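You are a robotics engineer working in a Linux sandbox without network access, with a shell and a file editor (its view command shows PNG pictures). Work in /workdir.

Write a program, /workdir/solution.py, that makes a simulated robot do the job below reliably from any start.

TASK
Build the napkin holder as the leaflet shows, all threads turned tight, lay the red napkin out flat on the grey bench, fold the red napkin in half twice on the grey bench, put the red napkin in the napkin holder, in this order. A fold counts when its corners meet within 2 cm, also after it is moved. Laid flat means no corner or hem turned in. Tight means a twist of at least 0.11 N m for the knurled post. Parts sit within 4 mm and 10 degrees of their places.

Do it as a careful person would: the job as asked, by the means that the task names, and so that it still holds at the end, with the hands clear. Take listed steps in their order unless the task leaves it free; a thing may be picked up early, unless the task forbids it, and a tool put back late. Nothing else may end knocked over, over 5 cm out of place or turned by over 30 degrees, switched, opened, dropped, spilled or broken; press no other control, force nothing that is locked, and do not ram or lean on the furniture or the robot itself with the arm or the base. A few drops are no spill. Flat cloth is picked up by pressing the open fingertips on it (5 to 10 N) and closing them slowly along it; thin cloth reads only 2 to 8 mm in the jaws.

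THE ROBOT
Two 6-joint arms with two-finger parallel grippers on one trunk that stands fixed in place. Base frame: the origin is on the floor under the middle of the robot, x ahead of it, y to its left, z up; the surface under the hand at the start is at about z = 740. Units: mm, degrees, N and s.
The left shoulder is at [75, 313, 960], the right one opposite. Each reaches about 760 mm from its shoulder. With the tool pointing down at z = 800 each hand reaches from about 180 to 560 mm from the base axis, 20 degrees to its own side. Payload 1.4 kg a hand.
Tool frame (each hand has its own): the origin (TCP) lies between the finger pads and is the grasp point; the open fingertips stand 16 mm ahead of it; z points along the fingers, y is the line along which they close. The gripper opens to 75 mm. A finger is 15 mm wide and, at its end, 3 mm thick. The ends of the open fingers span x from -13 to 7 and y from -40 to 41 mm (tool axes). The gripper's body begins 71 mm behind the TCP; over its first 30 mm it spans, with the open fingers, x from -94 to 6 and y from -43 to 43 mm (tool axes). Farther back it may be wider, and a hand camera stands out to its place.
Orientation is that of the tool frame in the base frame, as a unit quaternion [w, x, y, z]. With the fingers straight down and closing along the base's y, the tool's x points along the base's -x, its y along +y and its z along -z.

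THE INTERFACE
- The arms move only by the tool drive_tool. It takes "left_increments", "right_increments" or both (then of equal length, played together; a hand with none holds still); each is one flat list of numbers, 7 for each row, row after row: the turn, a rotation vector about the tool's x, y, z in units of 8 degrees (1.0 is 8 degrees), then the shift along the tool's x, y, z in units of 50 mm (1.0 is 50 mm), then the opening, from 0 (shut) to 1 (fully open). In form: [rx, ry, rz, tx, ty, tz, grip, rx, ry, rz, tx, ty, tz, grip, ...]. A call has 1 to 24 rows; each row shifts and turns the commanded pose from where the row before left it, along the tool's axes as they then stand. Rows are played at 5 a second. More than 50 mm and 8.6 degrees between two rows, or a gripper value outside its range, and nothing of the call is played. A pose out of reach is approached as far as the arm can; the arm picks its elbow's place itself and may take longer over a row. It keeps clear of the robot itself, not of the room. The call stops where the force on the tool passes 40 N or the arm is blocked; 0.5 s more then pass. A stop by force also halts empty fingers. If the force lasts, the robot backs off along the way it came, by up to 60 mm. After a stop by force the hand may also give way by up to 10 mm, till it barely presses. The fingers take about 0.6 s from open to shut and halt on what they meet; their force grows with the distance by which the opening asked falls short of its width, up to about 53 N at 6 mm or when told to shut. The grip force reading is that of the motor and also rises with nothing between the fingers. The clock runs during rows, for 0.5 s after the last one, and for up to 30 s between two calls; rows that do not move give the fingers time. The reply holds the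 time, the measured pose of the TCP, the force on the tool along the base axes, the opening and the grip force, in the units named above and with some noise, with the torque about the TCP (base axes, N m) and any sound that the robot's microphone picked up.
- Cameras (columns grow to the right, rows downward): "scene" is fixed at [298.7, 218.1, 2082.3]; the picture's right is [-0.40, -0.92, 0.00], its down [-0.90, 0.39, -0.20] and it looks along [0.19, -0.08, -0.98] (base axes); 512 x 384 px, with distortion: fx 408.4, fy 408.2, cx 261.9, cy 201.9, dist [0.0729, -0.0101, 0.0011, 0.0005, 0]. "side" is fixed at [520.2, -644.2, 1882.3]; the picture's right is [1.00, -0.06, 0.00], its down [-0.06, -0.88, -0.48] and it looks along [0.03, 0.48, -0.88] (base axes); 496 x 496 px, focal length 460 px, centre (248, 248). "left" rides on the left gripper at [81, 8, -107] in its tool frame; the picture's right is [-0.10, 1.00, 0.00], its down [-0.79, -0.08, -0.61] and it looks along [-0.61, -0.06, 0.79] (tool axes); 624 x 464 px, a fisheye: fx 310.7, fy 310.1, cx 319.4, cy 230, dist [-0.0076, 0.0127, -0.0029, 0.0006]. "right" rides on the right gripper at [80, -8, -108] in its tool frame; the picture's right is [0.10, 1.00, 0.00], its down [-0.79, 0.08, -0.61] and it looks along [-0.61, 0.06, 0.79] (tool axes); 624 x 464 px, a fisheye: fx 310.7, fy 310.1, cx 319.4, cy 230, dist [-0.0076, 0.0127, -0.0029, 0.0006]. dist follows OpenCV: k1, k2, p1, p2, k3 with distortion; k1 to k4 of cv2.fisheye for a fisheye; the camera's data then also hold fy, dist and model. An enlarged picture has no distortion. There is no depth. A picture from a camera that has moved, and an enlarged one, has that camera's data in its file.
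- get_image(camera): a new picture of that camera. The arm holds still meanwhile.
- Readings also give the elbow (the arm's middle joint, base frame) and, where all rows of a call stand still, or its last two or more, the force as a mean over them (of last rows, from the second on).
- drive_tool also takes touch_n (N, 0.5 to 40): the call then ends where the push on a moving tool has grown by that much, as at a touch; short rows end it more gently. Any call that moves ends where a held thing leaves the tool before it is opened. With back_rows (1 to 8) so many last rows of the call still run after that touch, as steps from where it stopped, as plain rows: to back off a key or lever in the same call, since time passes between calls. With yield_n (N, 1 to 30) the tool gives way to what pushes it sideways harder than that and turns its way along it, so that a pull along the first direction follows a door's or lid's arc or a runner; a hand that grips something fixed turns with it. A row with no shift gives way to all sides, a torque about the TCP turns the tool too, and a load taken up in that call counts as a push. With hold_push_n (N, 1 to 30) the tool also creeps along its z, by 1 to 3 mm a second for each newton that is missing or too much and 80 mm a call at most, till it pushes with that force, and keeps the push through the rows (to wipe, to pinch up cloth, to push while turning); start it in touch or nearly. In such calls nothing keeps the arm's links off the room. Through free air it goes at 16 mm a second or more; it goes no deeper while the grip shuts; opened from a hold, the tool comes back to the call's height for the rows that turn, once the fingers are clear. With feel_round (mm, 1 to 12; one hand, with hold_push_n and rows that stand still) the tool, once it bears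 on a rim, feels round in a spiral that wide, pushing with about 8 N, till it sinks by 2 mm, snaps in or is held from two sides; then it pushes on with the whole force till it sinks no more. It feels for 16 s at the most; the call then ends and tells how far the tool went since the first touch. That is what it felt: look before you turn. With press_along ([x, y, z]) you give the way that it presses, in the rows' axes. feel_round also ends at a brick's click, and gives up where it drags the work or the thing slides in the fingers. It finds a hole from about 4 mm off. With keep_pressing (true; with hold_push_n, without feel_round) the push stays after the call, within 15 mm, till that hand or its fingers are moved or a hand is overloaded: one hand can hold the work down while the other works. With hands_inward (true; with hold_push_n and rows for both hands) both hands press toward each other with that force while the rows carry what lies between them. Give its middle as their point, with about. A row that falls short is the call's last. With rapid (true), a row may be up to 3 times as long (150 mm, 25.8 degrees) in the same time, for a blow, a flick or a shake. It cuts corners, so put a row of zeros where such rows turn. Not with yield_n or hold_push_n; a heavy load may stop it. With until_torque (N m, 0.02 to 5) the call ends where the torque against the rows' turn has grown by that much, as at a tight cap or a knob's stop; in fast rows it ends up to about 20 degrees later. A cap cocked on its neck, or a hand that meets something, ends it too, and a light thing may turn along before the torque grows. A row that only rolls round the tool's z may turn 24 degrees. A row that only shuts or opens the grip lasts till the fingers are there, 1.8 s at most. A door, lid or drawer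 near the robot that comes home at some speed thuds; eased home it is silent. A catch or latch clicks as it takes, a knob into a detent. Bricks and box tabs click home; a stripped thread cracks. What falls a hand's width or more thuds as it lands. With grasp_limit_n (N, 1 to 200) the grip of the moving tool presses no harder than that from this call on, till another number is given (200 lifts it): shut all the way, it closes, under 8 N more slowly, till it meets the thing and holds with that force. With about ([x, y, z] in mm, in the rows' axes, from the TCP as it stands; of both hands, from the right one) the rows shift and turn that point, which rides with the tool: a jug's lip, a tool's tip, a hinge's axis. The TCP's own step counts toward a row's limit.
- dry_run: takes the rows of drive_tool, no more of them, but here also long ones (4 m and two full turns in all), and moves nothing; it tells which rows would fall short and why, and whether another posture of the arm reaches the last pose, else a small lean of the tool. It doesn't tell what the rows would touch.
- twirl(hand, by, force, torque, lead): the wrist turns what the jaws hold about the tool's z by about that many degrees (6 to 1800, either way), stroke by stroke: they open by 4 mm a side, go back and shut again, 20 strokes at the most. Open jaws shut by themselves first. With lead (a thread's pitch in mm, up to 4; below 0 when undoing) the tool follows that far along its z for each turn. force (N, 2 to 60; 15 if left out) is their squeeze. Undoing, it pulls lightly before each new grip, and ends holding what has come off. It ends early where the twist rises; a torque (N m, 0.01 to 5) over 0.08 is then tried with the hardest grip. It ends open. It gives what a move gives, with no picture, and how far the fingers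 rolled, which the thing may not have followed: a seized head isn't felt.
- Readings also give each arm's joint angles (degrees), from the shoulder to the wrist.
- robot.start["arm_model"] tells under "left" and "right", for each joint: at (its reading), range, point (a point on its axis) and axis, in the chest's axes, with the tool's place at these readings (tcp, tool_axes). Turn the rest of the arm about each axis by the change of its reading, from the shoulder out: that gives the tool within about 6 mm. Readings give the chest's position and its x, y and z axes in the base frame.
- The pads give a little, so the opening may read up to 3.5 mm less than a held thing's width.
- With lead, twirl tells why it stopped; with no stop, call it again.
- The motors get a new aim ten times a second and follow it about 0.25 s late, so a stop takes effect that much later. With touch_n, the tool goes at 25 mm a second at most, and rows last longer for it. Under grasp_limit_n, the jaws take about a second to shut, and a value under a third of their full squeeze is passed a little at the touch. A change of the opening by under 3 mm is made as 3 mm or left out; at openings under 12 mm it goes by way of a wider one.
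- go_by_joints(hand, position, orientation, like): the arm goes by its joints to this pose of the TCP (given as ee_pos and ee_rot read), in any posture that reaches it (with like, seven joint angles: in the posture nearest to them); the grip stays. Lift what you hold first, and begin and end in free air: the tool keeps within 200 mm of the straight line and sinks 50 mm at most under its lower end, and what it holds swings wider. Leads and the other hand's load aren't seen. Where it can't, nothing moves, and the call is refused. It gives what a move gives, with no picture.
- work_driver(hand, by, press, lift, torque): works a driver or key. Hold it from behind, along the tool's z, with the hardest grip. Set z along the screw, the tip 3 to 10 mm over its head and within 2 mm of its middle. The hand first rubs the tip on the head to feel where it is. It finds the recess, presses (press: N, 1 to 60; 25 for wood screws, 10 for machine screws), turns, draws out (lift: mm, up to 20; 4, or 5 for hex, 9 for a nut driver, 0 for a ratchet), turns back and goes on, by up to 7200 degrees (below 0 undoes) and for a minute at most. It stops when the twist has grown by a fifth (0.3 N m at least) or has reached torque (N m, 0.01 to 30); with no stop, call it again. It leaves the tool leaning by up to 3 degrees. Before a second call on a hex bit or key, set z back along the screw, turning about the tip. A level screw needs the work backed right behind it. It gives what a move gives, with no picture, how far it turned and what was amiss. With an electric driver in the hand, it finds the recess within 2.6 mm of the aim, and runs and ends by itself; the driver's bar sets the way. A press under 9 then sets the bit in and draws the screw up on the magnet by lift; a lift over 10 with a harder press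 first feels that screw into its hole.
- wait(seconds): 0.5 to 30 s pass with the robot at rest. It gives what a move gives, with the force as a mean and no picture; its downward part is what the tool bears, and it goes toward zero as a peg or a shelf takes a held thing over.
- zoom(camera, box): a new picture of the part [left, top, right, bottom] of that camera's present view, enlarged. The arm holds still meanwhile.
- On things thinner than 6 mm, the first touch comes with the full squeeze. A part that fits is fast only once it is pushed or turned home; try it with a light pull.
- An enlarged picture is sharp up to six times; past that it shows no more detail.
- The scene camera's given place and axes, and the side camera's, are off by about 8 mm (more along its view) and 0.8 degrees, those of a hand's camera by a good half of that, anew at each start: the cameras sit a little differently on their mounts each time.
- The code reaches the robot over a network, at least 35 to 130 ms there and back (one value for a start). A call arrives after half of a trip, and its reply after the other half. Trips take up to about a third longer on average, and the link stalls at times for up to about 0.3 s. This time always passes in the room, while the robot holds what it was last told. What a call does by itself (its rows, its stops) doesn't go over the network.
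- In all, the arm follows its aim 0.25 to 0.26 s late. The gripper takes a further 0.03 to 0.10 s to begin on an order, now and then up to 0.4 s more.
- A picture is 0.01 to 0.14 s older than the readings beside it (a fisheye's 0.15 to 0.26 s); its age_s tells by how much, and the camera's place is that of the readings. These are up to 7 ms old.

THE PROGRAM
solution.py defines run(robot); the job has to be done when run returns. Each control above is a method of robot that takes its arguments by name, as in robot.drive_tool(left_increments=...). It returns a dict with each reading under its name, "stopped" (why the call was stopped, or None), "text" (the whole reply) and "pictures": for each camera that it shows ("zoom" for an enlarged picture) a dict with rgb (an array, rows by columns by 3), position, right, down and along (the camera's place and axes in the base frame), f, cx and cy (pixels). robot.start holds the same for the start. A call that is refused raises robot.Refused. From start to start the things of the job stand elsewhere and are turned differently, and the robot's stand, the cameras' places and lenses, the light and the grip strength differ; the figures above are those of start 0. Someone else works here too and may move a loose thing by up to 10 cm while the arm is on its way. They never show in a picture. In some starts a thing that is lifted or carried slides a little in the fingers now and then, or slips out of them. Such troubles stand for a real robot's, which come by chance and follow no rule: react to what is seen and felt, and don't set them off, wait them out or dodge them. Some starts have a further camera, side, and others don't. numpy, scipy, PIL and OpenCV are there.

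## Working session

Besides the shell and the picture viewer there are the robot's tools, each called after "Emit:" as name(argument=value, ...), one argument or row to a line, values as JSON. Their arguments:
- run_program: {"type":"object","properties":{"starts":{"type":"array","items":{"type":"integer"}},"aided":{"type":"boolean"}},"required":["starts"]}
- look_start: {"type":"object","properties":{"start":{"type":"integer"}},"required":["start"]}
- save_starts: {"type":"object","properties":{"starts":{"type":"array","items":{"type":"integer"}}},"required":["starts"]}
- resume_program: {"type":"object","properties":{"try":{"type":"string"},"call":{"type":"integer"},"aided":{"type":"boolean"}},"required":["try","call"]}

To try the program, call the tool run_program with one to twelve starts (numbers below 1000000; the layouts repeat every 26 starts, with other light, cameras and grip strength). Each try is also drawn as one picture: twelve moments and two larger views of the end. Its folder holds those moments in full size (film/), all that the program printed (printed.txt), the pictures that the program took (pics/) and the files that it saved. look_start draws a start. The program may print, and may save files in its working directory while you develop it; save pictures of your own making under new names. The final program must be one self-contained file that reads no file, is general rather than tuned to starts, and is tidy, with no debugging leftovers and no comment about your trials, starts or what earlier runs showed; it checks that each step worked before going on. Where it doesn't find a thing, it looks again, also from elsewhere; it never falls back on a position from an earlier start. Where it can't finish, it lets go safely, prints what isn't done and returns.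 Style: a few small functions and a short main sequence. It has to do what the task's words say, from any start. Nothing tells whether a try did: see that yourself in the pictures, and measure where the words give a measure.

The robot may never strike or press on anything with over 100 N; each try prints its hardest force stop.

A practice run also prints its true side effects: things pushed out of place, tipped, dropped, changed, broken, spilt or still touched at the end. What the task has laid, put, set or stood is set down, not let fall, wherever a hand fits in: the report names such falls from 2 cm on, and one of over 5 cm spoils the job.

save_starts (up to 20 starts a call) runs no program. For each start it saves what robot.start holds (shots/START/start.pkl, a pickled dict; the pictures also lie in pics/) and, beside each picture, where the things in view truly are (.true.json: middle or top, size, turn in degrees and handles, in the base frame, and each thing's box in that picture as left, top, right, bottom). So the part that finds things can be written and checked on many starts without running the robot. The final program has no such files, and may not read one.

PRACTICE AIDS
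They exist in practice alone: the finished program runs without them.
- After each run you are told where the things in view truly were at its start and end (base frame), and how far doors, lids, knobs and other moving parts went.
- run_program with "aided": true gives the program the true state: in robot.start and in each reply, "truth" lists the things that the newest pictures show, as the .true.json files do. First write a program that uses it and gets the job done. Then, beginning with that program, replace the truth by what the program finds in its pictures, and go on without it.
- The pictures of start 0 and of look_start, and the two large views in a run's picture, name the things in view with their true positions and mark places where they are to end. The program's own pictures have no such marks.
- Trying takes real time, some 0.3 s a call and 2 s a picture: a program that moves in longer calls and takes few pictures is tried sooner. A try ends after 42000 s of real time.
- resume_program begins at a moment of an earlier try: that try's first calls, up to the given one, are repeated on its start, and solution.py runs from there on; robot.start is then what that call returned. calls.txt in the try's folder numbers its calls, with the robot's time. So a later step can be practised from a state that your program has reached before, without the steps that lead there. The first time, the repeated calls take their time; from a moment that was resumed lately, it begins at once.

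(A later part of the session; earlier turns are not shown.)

View /workdir/a.png

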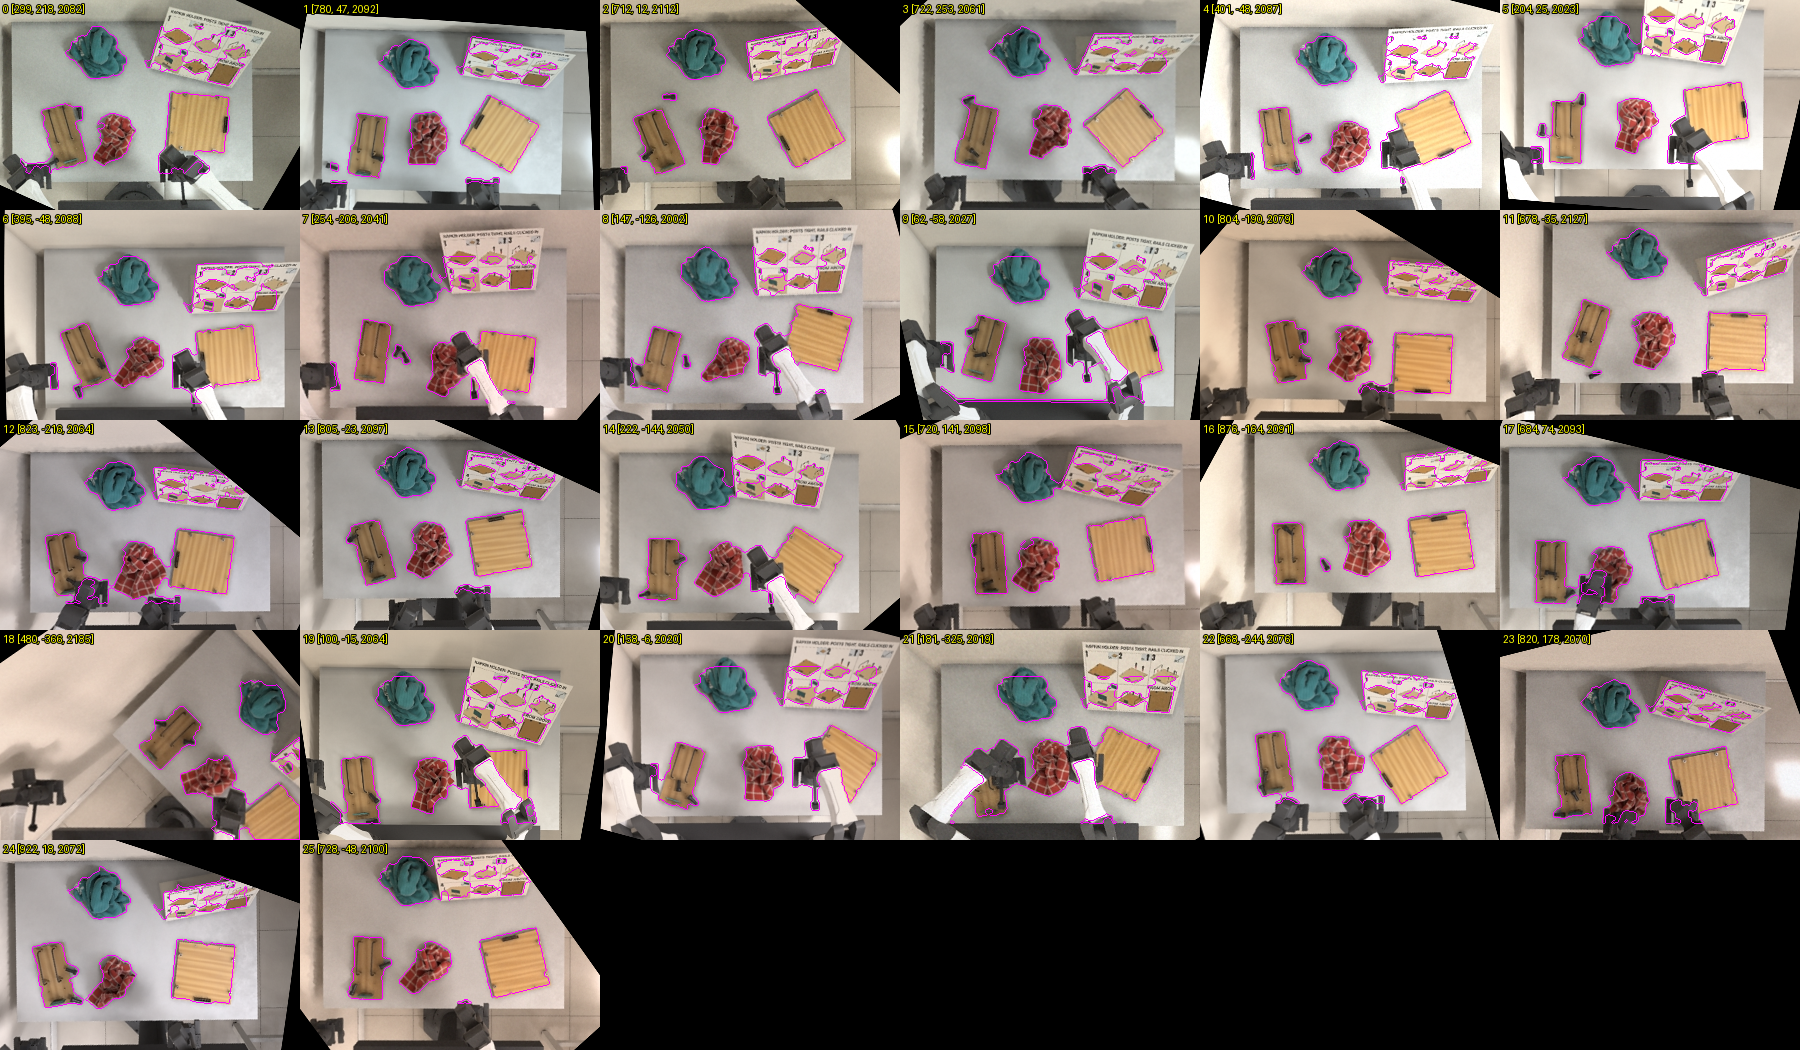

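```bash
cd /workdir; python3 - <<'E'
s=open('src/a_zshapes.py').read()
s=s.replace("STUD_X, STUD_Y, STUD_TOP = 60.0, 131.0, 22.0","STUD_X, STUD_Y, STUD_TOP = 60.0, 131.0, 18.0")
s=s.replace("""          + [Solid(rod((x, y, HOLDER_TOP), (x, y, SOCKET_TOP), 8, 8))
             for x in (-SOCKET_X, SOCKET_X) for y in (-SOCKET_Y, SOCKET_Y)])""","""          + [Solid(rod((x, y, HOLDER_TOP), (x, y, SOCKET_TOP), 8, 8))
             for x in (-SOCKET_X, SOCKET_X) for y in (-SOCKET_Y, SOCKET_Y)])
STUDS = [Solid(np.r_[rod((x, STUD_Y, HOLDER_TOP), (x, STUD_Y, STUD_TOP - 1), 3), rod((x, STUD_Y, 9), (x, STUD_Y, STUD_TOP), 2)], "metal")
         for x in (-STUD_X, STUD_X)]""")
s=s.replace("for y in (-22, 140)]\n","for y in (-22, 140)]\nBOARD += [Solid(box((-24, 24), (-135, -121), (BOARD_TOP, 22)))]\n")
open('src/a_zshapes.py','w').write(s)
E
cat > src/e_parts.py <<'E'


# ---------------------------------------------------------------- the parts

def grips_along(place, width, spins=(0,), leans=(0,), depth=4.0):
    """(Tool pose, width) pairs that close across a rod or edge running along the place's y, `depth` ahead of the TCP."""
    return [(place @ turn(Y, spin) @ turn(X, lean) @ turn(Z, yaw) @ DOWN @ shift(z=-depth), width)
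            for spin in spins for lean in leans for yaw in (90, -90)]


class Kind:
    """A sort of part. Its frame has its foot at the origin and z up as it stands in the holder."""

    def __init__(self, name, solids, hulls, grips, last_grips, turns, rests, mouth):
        self.name, self.solids, self.hulls, self.rests, self.mouth = name, solids, hulls, rests, mouth
        self.look, self.points = solids[0].look, np.concatenate([s.points for s in solids])
        self.middle = (self.points.min(0) + self.points.max(0)) / 2
        self.grips, self.widths = np.array([g for g, _ in last_grips + grips]), np.array([w for _, w in last_grips + grips])
        self.last = len(last_grips)
        self.turns = np.array([turn(Z, a) for a in turns])
        self.balls = np.array([[*carry(centre, p), max(radius, 3)] for centre, half, radius in hulls
                               for p in box(*(np.linspace(-h, h, int(h / 6) + 1 + (h > 3)) * (h > 3) for h in half))])


def post_kind():
    solids = [Solid(rod((0, 0, 0), (0, 0, 42), 7.8), "dark"), Solid(rod((0, 0, 42), (0, 0, 55.8), 12.3), "dark")]
    hulls = [(shift(z=24), (0, 0, 16), 8), (shift(z=49), (0, 0, 0), 13)]
    spins = range(0, 360, 15)
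    grips = [g for z in (12, 24) for g in grips_along(shift(z=z) @ turn(X, 90), 15.6, spins, (0, 15, -15, 30, -30, 45, -45), 9)]
    grips += grips_along(shift(z=48) @ turn(X, 90), 24.8, spins, (0, -20, 20, -40), 7)
    last = [(shift(z=52) @ turn(Z, a) @ DOWN, 24.8) for a in spins]
    rests = [shift(z=13) @ turn(Y, 85) @ shift(z=-28), shift(z=2), shift(z=58) @ turn(Y, 180)]
    return Kind("post", solids, hulls, grips, last, spins, rests, STUD_TOP - HOLDER_TOP)


def rail_kind():
    bend = np.radians(np.linspace(0, 90, 5))
    half = np.r_[[[0, SOCKET_Y, 0]], np.c_[0 * bend, SOCKET_Y - 14 + 14 * np.cos(bend), 42 + 14 * np.sin(bend)]]
    wire = np.r_[half, half[::-1] * [1, -1, 1]]
    solids = [Solid(rod(a, b, 2.9, 10), "dark") for a, b in zip(wire, wire[1:])]
    hulls = [(shift(z=56), (0, 76, 0), 3)] + [(shift(y=y, z=27), (0, 0, 24), 3) for y in (-SOCKET_Y, SOCKET_Y)]
    grips = [g for y in (-52, 52) for g in grips_along(shift(y=y, z=56), 6, (0, 20, -20, 40, -40), (0, 20, -20, 35, -35, 50, -50))]
    grips += [g for y in (-52, 52) for g in grips_along(shift(y=y, z=56), 6, (90, -90, 70, -70, 110, -110), (0, 20, -20, 35, -35), 13)]
    last = grips_along(shift(z=56), 6, (0, 12, -12, 24, -24, 36, -36), (0, 15, -15, 30, -30))
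    rests = [shift(z=3) @ turn(Y, 90) @ shift(z=-28)]
    return Kind("rail", solids, hulls, grips, last, (0, 180), rests, SOCKET_TOP - HOLDER_TOP)


def plate_kind():
    solids = [Solid(box((-2, 2), (-35, 35), (0, 40)), "teal")]
    hulls = [(shift(z=20), (0, 33, 18), 2)]
    grips = [g for s in (1, -1) for g in grips_along(shift(y=25 * s, z=32), 4, (0,), np.array((0, 15, 30, 45, 60, 75)) * -s, 10)]
    grips += [g for y in (-24, 24) for g in grips_along(shift(y=y, z=20), 40, (90, -90), (0, 15, -15, 30, -30), 14)]
    last = [g for y in (0, 8, -8) for g in grips_along(shift(y=y, z=30), 4, (0,), (0, 15, -15, 30, -30, 45, -45), 6)]
    rests = [shift(z=2) @ turn(Y, 90) @ shift(z=-20)]
    return Kind("name plate", solids, hulls, grips, last, (0, 180), rests, SLOT_TOP - HOLDER_TOP)


POST, RAIL, PLATE = post_kind(), rail_kind(), plate_kind()


class Part:
    """One part: where it is, and its seat in the holder's frame."""

    def __init__(self, kind, seat, where=None):
        self.kind, self.seat, self.pose, self.balls = kind, seat, where, kind.balls
        self.fast = False

    def blocks(self):
        return [Block(self.pose @ centre, half, radius) for centre, half, radius in self.kind.hulls]

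    @property
    def middle(self):
        return carry(self.pose, self.kind.middle)


def list_parts(room):
    """The parts in the leaflet's order; rails and plate stand in their places on the board."""
    posts = [Part(POST, shift(x, STUD_Y, HOLDER_TOP)) for x in (-STUD_X, STUD_X)]
    rails = [Part(RAIL, shift(s * SOCKET_X, 0, HOLDER_TOP), room.board @ shift(35 * s, 59, BOARD_TOP)) for s in (1, -1)]
    plate = Part(PLATE, shift(0, SLOT_Y, HOLDER_TOP) @ turn(Z, 90), room.board @ shift(0, -128, BOARD_TOP) @ turn(Z, 90))
    room.parts = posts + rails + [plate]


# ---------------------------------------------------------------- finding the parts and what else is on the bench

def shaded(plan, view, balls):
    """The cells of a plan that balls hide from the camera."""
    mask, camera = np.zeros(plan.seen.shape, np.uint8), at(view.pose)
    for ball in balls[balls[:, 2] < camera[2] - 30]:
        scale = (plan.points[0, 0, 2] - camera[2]) / (ball[2] - camera[2])
        row, column = plan.cells(camera + (ball[:3] - camera) * scale)
        cv2.circle(mask, (int(column), int(row)), int((ball[3] * 1.15 + 3) * scale / plan.cell), 1, -1)
    return mask > 0


def bench_plan(room, view, z, cell):
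    """A plan of the bench top, in which what the arms hide counts as unseen."""
    corners = carry(room.bench, box(*np.outer(BENCH_SIZE / 2, (-1, 1)), (0,)))
    shown = view.on_level(box((0, view.size[0] - 1), (0, view.size[1] - 1), (0,))[:, :2], z) if view.hand is None else corners
    plan = Plan(view, z, np.maximum(corners.min(0), shown.min(0)), np.minimum(corners.max(0), shown.max(0)), cell)
    arms = np.concatenate([arm_balls(hand, hand.pose) for hand in room.rig.hands if hand is not view.hand])
    plan.seen &= within(plan.points, room.bench, BENCH_SIZE / 2 - 4) & ~shaded(plan, view, arms)
    return plan


def disc(radius):
    return cv2.getStructuringElement(cv2.MORPH_ELLIPSE, (2 * int(radius) + 1,) * 2)


def heap_blocks(plan, mask, height):
    """Boxes round the large patches of a mask."""
    mask = cv2.morphologyEx(cv2.morphologyEx(np.uint8(mask), cv2.MORPH_CLOSE, disc(16 / plan.cell)), cv2.MORPH_OPEN, disc(20 / plan.cell))
    blocks = []
    for contour in cv2.findContours(mask, cv2.RETR_EXTERNAL, cv2.CHAIN_APPROX_SIMPLE)[0]:
        if cv2.contourArea(contour) * plan.cell ** 2 > 6000:
            middle, size, angle = cv2.minAreaRect(np.float32(plan.place(contour[:, 0, ::-1])))
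            blocks.append(Block(flat_pose(*middle, angle), (*(np.array(size) / 2 - 25), height - 30), 30))
    return blocks


def find_clutter(room):
    """Note the napkin's heap and whatever else stands on the bench as obstacles."""
    plan = bench_plan(room, room.rig.overview(), BENCH_Z, 5.0)
    room.grey = np.median(plan.logs[plan.seen], 0)
    red, yellow, light = bench_colours(plan, room.bench)
    rough = ndimage.maximum_filter(light, 3) - ndimage.minimum_filter(light, 3)
    free = ndimage.binary_erosion(plan.seen, iterations=4) & ~within(plan.points, room.holder, HOLDER_HALF + 15)
    free &= ~within(plan.points, room.board, BOARD_HALF + 15)
    napkin, teal = free & (red > 0.3) & (red > 1.8 * yellow), free & (red < -0.2)
    others = free & ((np.hypot(red, yellow) > 0.2) | (rough > 0.22)) & ~ndimage.binary_dilation(napkin | teal, iterations=5)
    room.heap = heap_blocks(plan, napkin, 60)
    room.clutter = heap_blocks(plan, teal, 90) + heap_blocks(plan, others, 280)


def template(kind, lying, ray, cell):
    """Weights that are positive on a part's outline as seen along a ray, and negative just round it."""
    span = int((np.ptp(kind.points, axis=0).max() / 2 + 30) / cell)
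    mask = np.zeros((2 * span + 1,) * 2, np.uint8)
    for solid in kind.solids:
        points = carry(lying, solid.points)
        flat = points[:, :2] - np.outer(points[:, 2] - 10, ray[:2] / ray[2])
        cv2.fillConvexPoly(mask, cv2.convexHull(np.int32(16 * (flat[:, ::-1] / cell + span))), 1, shift=4)
    band = cv2.dilate(mask, disc(9 / cell)) - cv2.dilate(mask, disc(2 / cell))
    return np.float32(mask / mask.sum() - band / band.sum())


def spot(room, part, view):
    """The likeliest pose of a part that lies loose in a picture, and how well it matches, up to 1."""
    kind, plan = part.kind, bench_plan(room, view, BENCH_Z + 10, 1.5)
    logs = plan.logs - room.grey
    red = logs[..., 0] - logs[..., 1]
    score = np.clip(-red / 0.25, 0, 1) if kind.look == "teal" else np.clip(-3 * logs.mean(-1) - 1.5, 0, 1) * (np.abs(red) < 0.25)
    known = [other for other in room.parts if other is not part and other.pose is not None and other.kind is kind]
    slot = place_balls(room.holder, np.c_[SLOT_MARK, np.full(len(SLOT_MARK), 10)])
    score *= plan.seen & ~shaded(plan, view, np.concatenate([slot] + [place_balls(p.pose, p.balls) for p in known]))
    best = (0.0, None)
    for lying in (turn(Z, yaw) @ rest for i, rest in enumerate(kind.rests) for yaw in range(0, 1 if i else 360, 8)):
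        match = cv2.filter2D(np.float32(score), -1, template(kind, lying, view.pose[:3, 2], plan.cell), borderType=cv2.BORDER_CONSTANT)
        cell = np.unravel_index(match.argmax(), match.shape)
        if match[cell] > best[0]:
            best = (match[cell], flat_pose(*plan.place(cell), 0) @ lying)
    return best


def screens(room, view, camera, but):
    """What may hide a part from a camera: the hands, the boards' fittings and the other parts."""
    out = [([room.holder], HOLDER[1:]), ([room.board], BOARD[1:])] + own_hand(view, camera)
    out += [([hand.pose], gripper(hand.width)) for hand in room.rig.hands if view.hand and hand is not view.hand]
    return out + [([p.pose], p.kind.solids) for p in room.parts if p is not but and p.pose is not None and not room.holds(p)]


def measure(room, part, view, mm, degrees):
    """Correct a part's pose from a picture and its enlargement; tells whether the part was seen there."""
    kind = part.kind
    near = room.rig.zoom(view, carry(part.pose, kind.middle + (kind.points - kind.middle) * 1.1 + 2 * mm * np.sign(kind.points - kind.middle)), 104 if view.hand else 86)
    guess = Unknown(part.pose @ pose(kind.middle), mm, degrees)
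    camera = [view.tool, view.hand.mount] if view.hand else [view.pose]
    sight = Sight(near, camera, [guess, pose(-kind.middle)], kind.solids, screens(room, near, camera, part))
    reach = 2 * mm * near.focal[0] / norm(part.middle - at(view.pose))
    share = fit([sight], [guess], np.geomspace(np.clip(reach, 6, 90), 2, 9))
    trace(sight, f"{kind.name} {share:.2f}")
    if share > 0.6:
        part.pose = guess.value @ pose(-kind.middle)
    return share > 0.6


def search(room, part):
    """Find a loose part: first round where it was, then all over the bench, last with the hands' cameras."""
    rig, last = room.rig, room.board if part.pose is None else part.pose
    part.pose = None
    tiles = carry(room.bench, box((-200, 160), (-380, 0, 380), (0,)))
    for by_hand, centre in itertools.product((False, True), [at(last), *tiles]):
        if by_hand:
            hand = rig.left if centre[1] > 0 else rig.right
            view = look_at(room, hand, centre * [1, 1, 0] + BENCH_Z * Z, 330)
        else:
            park(room, *rig.hands)
            view = rig.zoom(rig.overview(), centre * [1, 1, 0] + box((-230, 230), (-230, 230), (BENCH_Z,)))
        match, part.pose = spot(room, part, view)
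        print("   spot", part.kind.name, round(match, 2), part.pose is not None and part.middle)
        if match > 0.5 and measure(room, part, view if by_hand else rig.overview(), 5, 12):
            return
        part.pose = None
    raise Failed(f"a {part.kind.name} is nowhere to be seen")
E
python3 - <<'E'
s=open('/workdir/src/c_plan.py').read()
s=s.replace("self.parts, self.heaps = [], []","self.parts, self.heap, self.clutter = [], [], []")
s=s.replace("blocks = self.fixtures() + self.heaps","blocks = self.fixtures() + self.heap + self.clutter")
s=s.replace("""            blocks += [Block(self.holder @ shift(y=SLOT_Y), (39, 6, SLOT_TOP))]""","""            blocks += [Block(self.holder @ shift(y=SLOT_Y), (39, 6, SLOT_TOP)), Block(self.board @ shift(y=-128), (24, 7, 22))]
            blocks += [Block(self.holder @ shift(x, STUD_Y), (0, 0, STUD_TOP - 3), 3) for x in (-STUD_X, STUD_X)]
            blocks += [Block(self.board @ shift(x, -75), (0, 0, 16), 3) for x in (-41, 41)]""")
s=s.replace("if part not in without and part.pose is not None and (hand is None or hand.part is not part):","if part not in without and part.pose is not None and not self.holds(part):")
s=s.replace("    def obstacles(self, hand=None, without=()):","""    def holds(self, part):
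        return any(hand.part is part for hand in self.rig.hands)

    def obstacles(self, without=()):""").replace("self.obstacles(hand, without)","self.obstacles(without)")
open('/workdir/src/c_plan.py','w').write(s)
s=open('/workdir/src/g_cloth.py').read()
s=s.replace('''def disc(radius):
    return cv2.getStructuringElement(cv2.MORPH_ELLIPSE, (2 * int(radius) + 1,) * 2)


''','')
open('/workdir/src/g_cloth.py','w').write(s)
s=open('/workdir/src/a_vision.py').read()
s+='''

def trace(sights, name):
    pass
'''
open('/workdir/src/a_vision.py','w').write(s)
E
cat >> dev/devtail.py <<'E'
_tn = [0]
def trace(sights, name):
    sights = sights if isinstance(sights, list) else [sights]
    for v in {id(s.view): s.view for s in sights}.values():
        im = v.rgb.copy()
        for s in sights:
            if s.view is not v: continue
            for u in v.pixels(s.contour(4.0)[0]): cv2.circle(im, tuple(int(a * 16) for a in u), 14, (255, 0, 255), -1, cv2.LINE_AA, 4)
            if len(s.rays):
                for u, o in zip(v.pixels(s.rays), np.abs(s.misses()) < 2.5 * s.noise): cv2.circle(im, tuple(int(a * 16) for a in u), 14, (0, 255, 0) if o else (255, 0, 0), -1, cv2.LINE_AA, 4)
        cv2.putText(im, f'{_tn[0]} {name}', (4, v.size[1] - 8), 0, 0.7, (255, 255, 0), 2)
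        cv2.imwrite(f't{_tn[0]:03d}.jpg', im[..., ::-1]); print(f'   t{_tn[0]} {name}'); _tn[0] += 1
def truth_of(room, part):
    name = {'post': 'knurled post', 'rail': 'wire rail'}.get(part.kind.name, part.kind.name)
    c = [t for t in things(room.rig, name) if 'centre' in t]
    if not c: return 'no truth'
    t = min(c, key=lambda t: norm(t['centre'] + room.off - part.middle))
    return f"err {part.middle - t['centre'] - room.off} tilt {np.degrees(np.arccos(part.pose[2, 2])):.0f}/{t['tilt']}"
E
cat > dev/t.sh <<'E'
#!/bin/bash
# t.sh RUN cols size first last | RUN:n ... : montage of trace pictures
python3 - "$@" <<'PY'
import sys,os; sys.path.insert(0,'/workdir/dev')
from util import *
import glob
cols,size=int(sys.argv[1]),int(sys.argv[2]); ims=[];lab=[]
for a in sys.argv[3:]:
    if '_start' in a: run=a; continue
    lo,_,hi=a.partition('-')
    for n in range(int(lo),int(hi or lo)+1):
        p=f'/workdir/runs/{run}/t{n:03d}.jpg'
        if not os.path.exists(p): continue
        im=np.array(Image.open(p).convert('RGB')); k=size/max(im.shape[:2]); ims.append(cv2.resize(im,None,fx=k,fy=k,interpolation=cv2.INTER_AREA)); lab.append(run.split('start')[1])
mont(ims,'/workdir/a.png',cols,1,lab)
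PY
E
chmod +x dev/t.sh
cat > tests/find1.py <<'E'
@guard
def run(robot):
    room = surveyed(robot); rig = room.rig
    park(room, *rig.hands); find_clutter(room); list_parts(room)
    say('clutter', [(b.centre[:2].round().tolist(), b.half.round().tolist()) for b in room.heap + room.clutter])
    for part in room.parts[2:]: say(part.kind.name, measure(room, part, rig.overview(), 3, 4), truth_of(room, part))
    for part in room.parts[:2]:
        search(room, part); say(truth_of(room, part))
    checkpoint(room, 'found'); clock(room, 'found')
E
python3 build.py tests/common.py tests/find1.py
```

```text
(no output)
```

Emit:
run_program(
  starts=[2,9,7],
  aided=true,
)

```text
start 2: the program ran to its end; ended at 9 s after 6 calls; force stops 0; side effects: none; picture: runs/038_start2/film.png
truly, at the start (base frame, mm): napkin holder middle [501.0, -301.0, 752.0], turned -152.0 degrees; name plate middle [334.0, 392.0, 769.0], turned -69.0 degrees; wire rail middle [491.0, 491.0, 778.0], turned -69.0 degrees; knurled post middle [388.0, 492.0, 757.0], turned -115.0 degrees; wire rail middle [517.0, 426.0, 778.0], turned -69.0 degrees; knurled post middle [673.0, 387.0, 751.0], turned 4.0 degrees; red napkin middle [492.0, 147.0, 760.0], its own corners [[519.0, 202.0, 741.0], [597.0, 111.0, 741.0], [521.0, 47.0, 741.0], [347.0, 227.0, 741.0]], 24% lying open; grey bench top [648.0, 80.0, 740.0], turned -90.0 degrees; napkin holder top [501.0, -301.0, 752.0], turned -152.0 degrees; rail board middle [453.0, 439.0, 755.0], turned -69.0 degrees
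truly, at the end (base frame, mm): napkin holder middle [501.0, -301.0, 752.0], turned -152.0 degrees; name plate middle [334.0, 392.0, 769.0], turned -69.0 degrees; wire rail middle [491.0, 491.0, 778.0], turned -69.0 degrees; knurled post middle [388.0, 492.0, 757.0], turned -115.0 degrees; wire rail middle [517.0, 426.0, 778.0], turned -69.0 degrees; knurled post middle [673.0, 387.0, 751.0], turned 4.0 degrees; red napkin middle [492.0, 147.0, 760.0], its own corners [[519.0, 202.0, 741.0], [597.0, 111.0, 741.0], [521.0, 47.0, 741.0], [347.0, 227.0, 741.0]], 24% lying open; grey bench top [648.0, 80.0, 740.0], turned -90.0 degrees; napkin holder top [501.0, -301.0, 752.0], turned -152.0 degrees; rail board middle [453.0, 439.0, 755.0], turned -69.0 degrees
EXC ValueError('operands could not be broadcast together with shapes (2,) (3,) ') ['find_clutter:1083', 'bench_plan:1062', 'shaded:1051', 'cells:798']

start 9: the program ran to its end; ended at 7 s after 6 calls; force stops 0; side effects: none; picture: runs/038_start9/film.png
truly, at the start (base frame, mm): napkin holder middle [418.0, -387.0, 752.0], turned 17.0 degrees; name plate middle [310.0, 366.0, 769.0], turned -106.0 degrees; wire rail middle [496.0, 350.0, 778.0], turned -106.0 degrees; knurled post middle [395.0, 349.0, 760.0], turned 24.0 degrees; wire rail middle [477.0, 283.0, 778.0], turned -106.0 degrees; knurled post middle [515.0, 385.0, 758.0], turned 97.0 degrees; red napkin middle [368.0, 50.0, 757.0], its own corners [[406.0, 94.0, 740.0], [479.0, 15.0, 749.0], [350.0, -19.0, 741.0], [227.0, 154.0, 742.0]], 30% lying open; grey bench top [548.0, -20.0, 740.0], turned -90.0 degrees; napkin holder top [418.0, -387.0, 752.0], turned 17.0 degrees; rail board middle [433.0, 331.0, 755.0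], turned -106.0 degrees
truly, at the end (base frame, mm): napkin holder middle [418.0, -387.0, 752.0], turned 17.0 degrees; name plate middle [310.0, 366.0, 769.0], turned -106.0 degrees; wire rail middle [496.0, 350.0, 778.0], turned -106.0 degrees; knurled post middle [395.0, 349.0, 760.0], turned 24.0 degrees; wire rail middle [477.0, 283.0, 778.0], turned -106.0 degrees; knurled post middle [515.0, 385.0, 758.0], turned 97.0 degrees; red napkin middle [368.0, 50.0, 757.0], its own corners [[406.0, 94.0, 740.0], [479.0, 15.0, 749.0], [350.0, -19.0, 741.0], [227.0, 154.0, 742.0]], 30% lying open; grey bench top [548.0, -20.0, 740.0], turned -90.0 degrees; napkin holder top [418.0, -387.0, 752.0], turned 17.0 degrees; rail board middle [433.0, 331.0, 755.0], turned -106.0 degrees
EXC ValueError('operands could not be broadcast together with shapes (2,) (3,) ') ['find_clutter:1083', 'bench_plan:1062', 'shaded:1051', 'cells:798']

start 7: the program ran to its end; ended at 42 s after 28 calls; force stops 0; side effects: none; picture: runs/038_start7/film.png
truly, at the start (base frame, mm): napkin holder middle [378.0, -262.0, 752.0], turned -8.0 degrees; name plate middle [306.0, 424.0, 769.0], turned -99.0 degrees; wire rail middle [492.0, 428.0, 778.0], turned -99.0 degrees; knurled post middle [431.0, 280.0, 751.0], turned 63.0 degrees; wire rail middle [480.0, 359.0, 778.0], turned -99.0 degrees; knurled post middle [402.0, 241.0, 751.0], turned -81.0 degrees; red napkin middle [360.0, 31.0, 759.0], its own corners [[412.0, 88.0, 740.0], [462.0, -13.0, 747.0], [355.0, -49.0, 741.0], [248.0, 133.0, 741.0]], 26% lying open; grey bench top [548.0, 30.0, 740.0], turned -90.0 degrees; napkin holder top [378.0, -262.0, 752.0], turned -8.0 degrees; rail board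 middle [432.0, 402.0, 755.0], turned -99.0 degrees
truly, at the end (base frame, mm): napkin holder middle [378.0, -262.0, 752.0], turned -8.0 degrees; name plate middle [306.0, 424.0, 769.0], turned -99.0 degrees; wire rail middle [492.0, 428.0, 778.0], turned -99.0 degrees; knurled post middle [431.0, 280.0, 751.0], turned 63.0 degrees; wire rail middle [480.0, 359.0, 778.0], turned -99.0 degrees; knurled post middle [402.0, 241.0, 751.0], turned -81.0 degrees; red napkin middle [360.0, 31.0, 759.0], its own corners [[412.0, 88.0, 740.0], [462.0, -13.0, 747.0], [355.0, -49.0, 741.0], [248.0, 133.0, 741.0]], 26% lying open; grey bench top [548.0, 30.0, 740.0], turned -90.0 degrees; napkin holder top [378.0, -262.0, 752.0], turned -8.0 degrees; rail board middle [432.0, 402.0, 755.0], turned -99.0 degrees
EXC Failed('the right hand is blocked') ['run:1595', 'surveyed:1478', 'survey:954', 'travel:735']
```

```bash
cd /workdir; wc -l src/*.py tests/*.py dev/*.py
```

```text
   217 src/a_geometry.py
   164 src/a_vision.py
    62 src/a_zshapes.py
   183 src/b_robot.py
   152 src/c_plan.py
   181 src/d_survey.py
   205 src/e_parts.py
    53 src/g_cloth.py
   131 src/h_handling.py
    73 src/i_drape.py
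    35 tests/air1.py
    30 tests/calib.py
    22 tests/close.py
    34 tests/cloth0.py
    26 tests/cloth1.py
    10 tests/cloth2.py
    52 tests/cloth3.py
    58 tests/common.py
   131 tests/common_old.py
    17 tests/dry1.py
    27 tests/dry2.py
     9 tests/find1.py
    45 tests/flat1.py
    13 tests/flat2.py
    13 tests/flat3.py
    19 tests/flat4.py
    20 tests/fling1.py
    31 tests/fold1.py
    23 tests/fold2.py
    14 tests/fold3.py
    20 tests/hang.py
    11 tests/look3.py
    31 tests/pinch1.py
    10 tests/pinch2.py
    17 tests/shake1.py
    10 tests/survey.py
     9 dev/c2.py
     7 dev/c3.py
    12 dev/clut.py
    16 dev/coarse.py
   111 dev/devtail.py
    32 dev/dims.py
    18 dev/drapes.py
    12 dev/drift.py
    12 dev/f2.py
    31 dev/fingers.py
    17 dev/h2.py
    21 dev/h3.py
    26 dev/holder.py
    17 dev/kin0.py
    36 dev/kin1.py
    26 dev/layouts.py
  1421 dev/lib.py
    16 dev/mont.py
     8 dev/plans.py
     3 dev/short.py
     8 dev/show.py
     7 dev/size.py
    27 dev/stiff.py
    10 dev/t1.py
    74 dev/util.py
    13 dev/vc.py
    12 dev/when.py
     4 dev/zoomcheck.py
  4155 total
```

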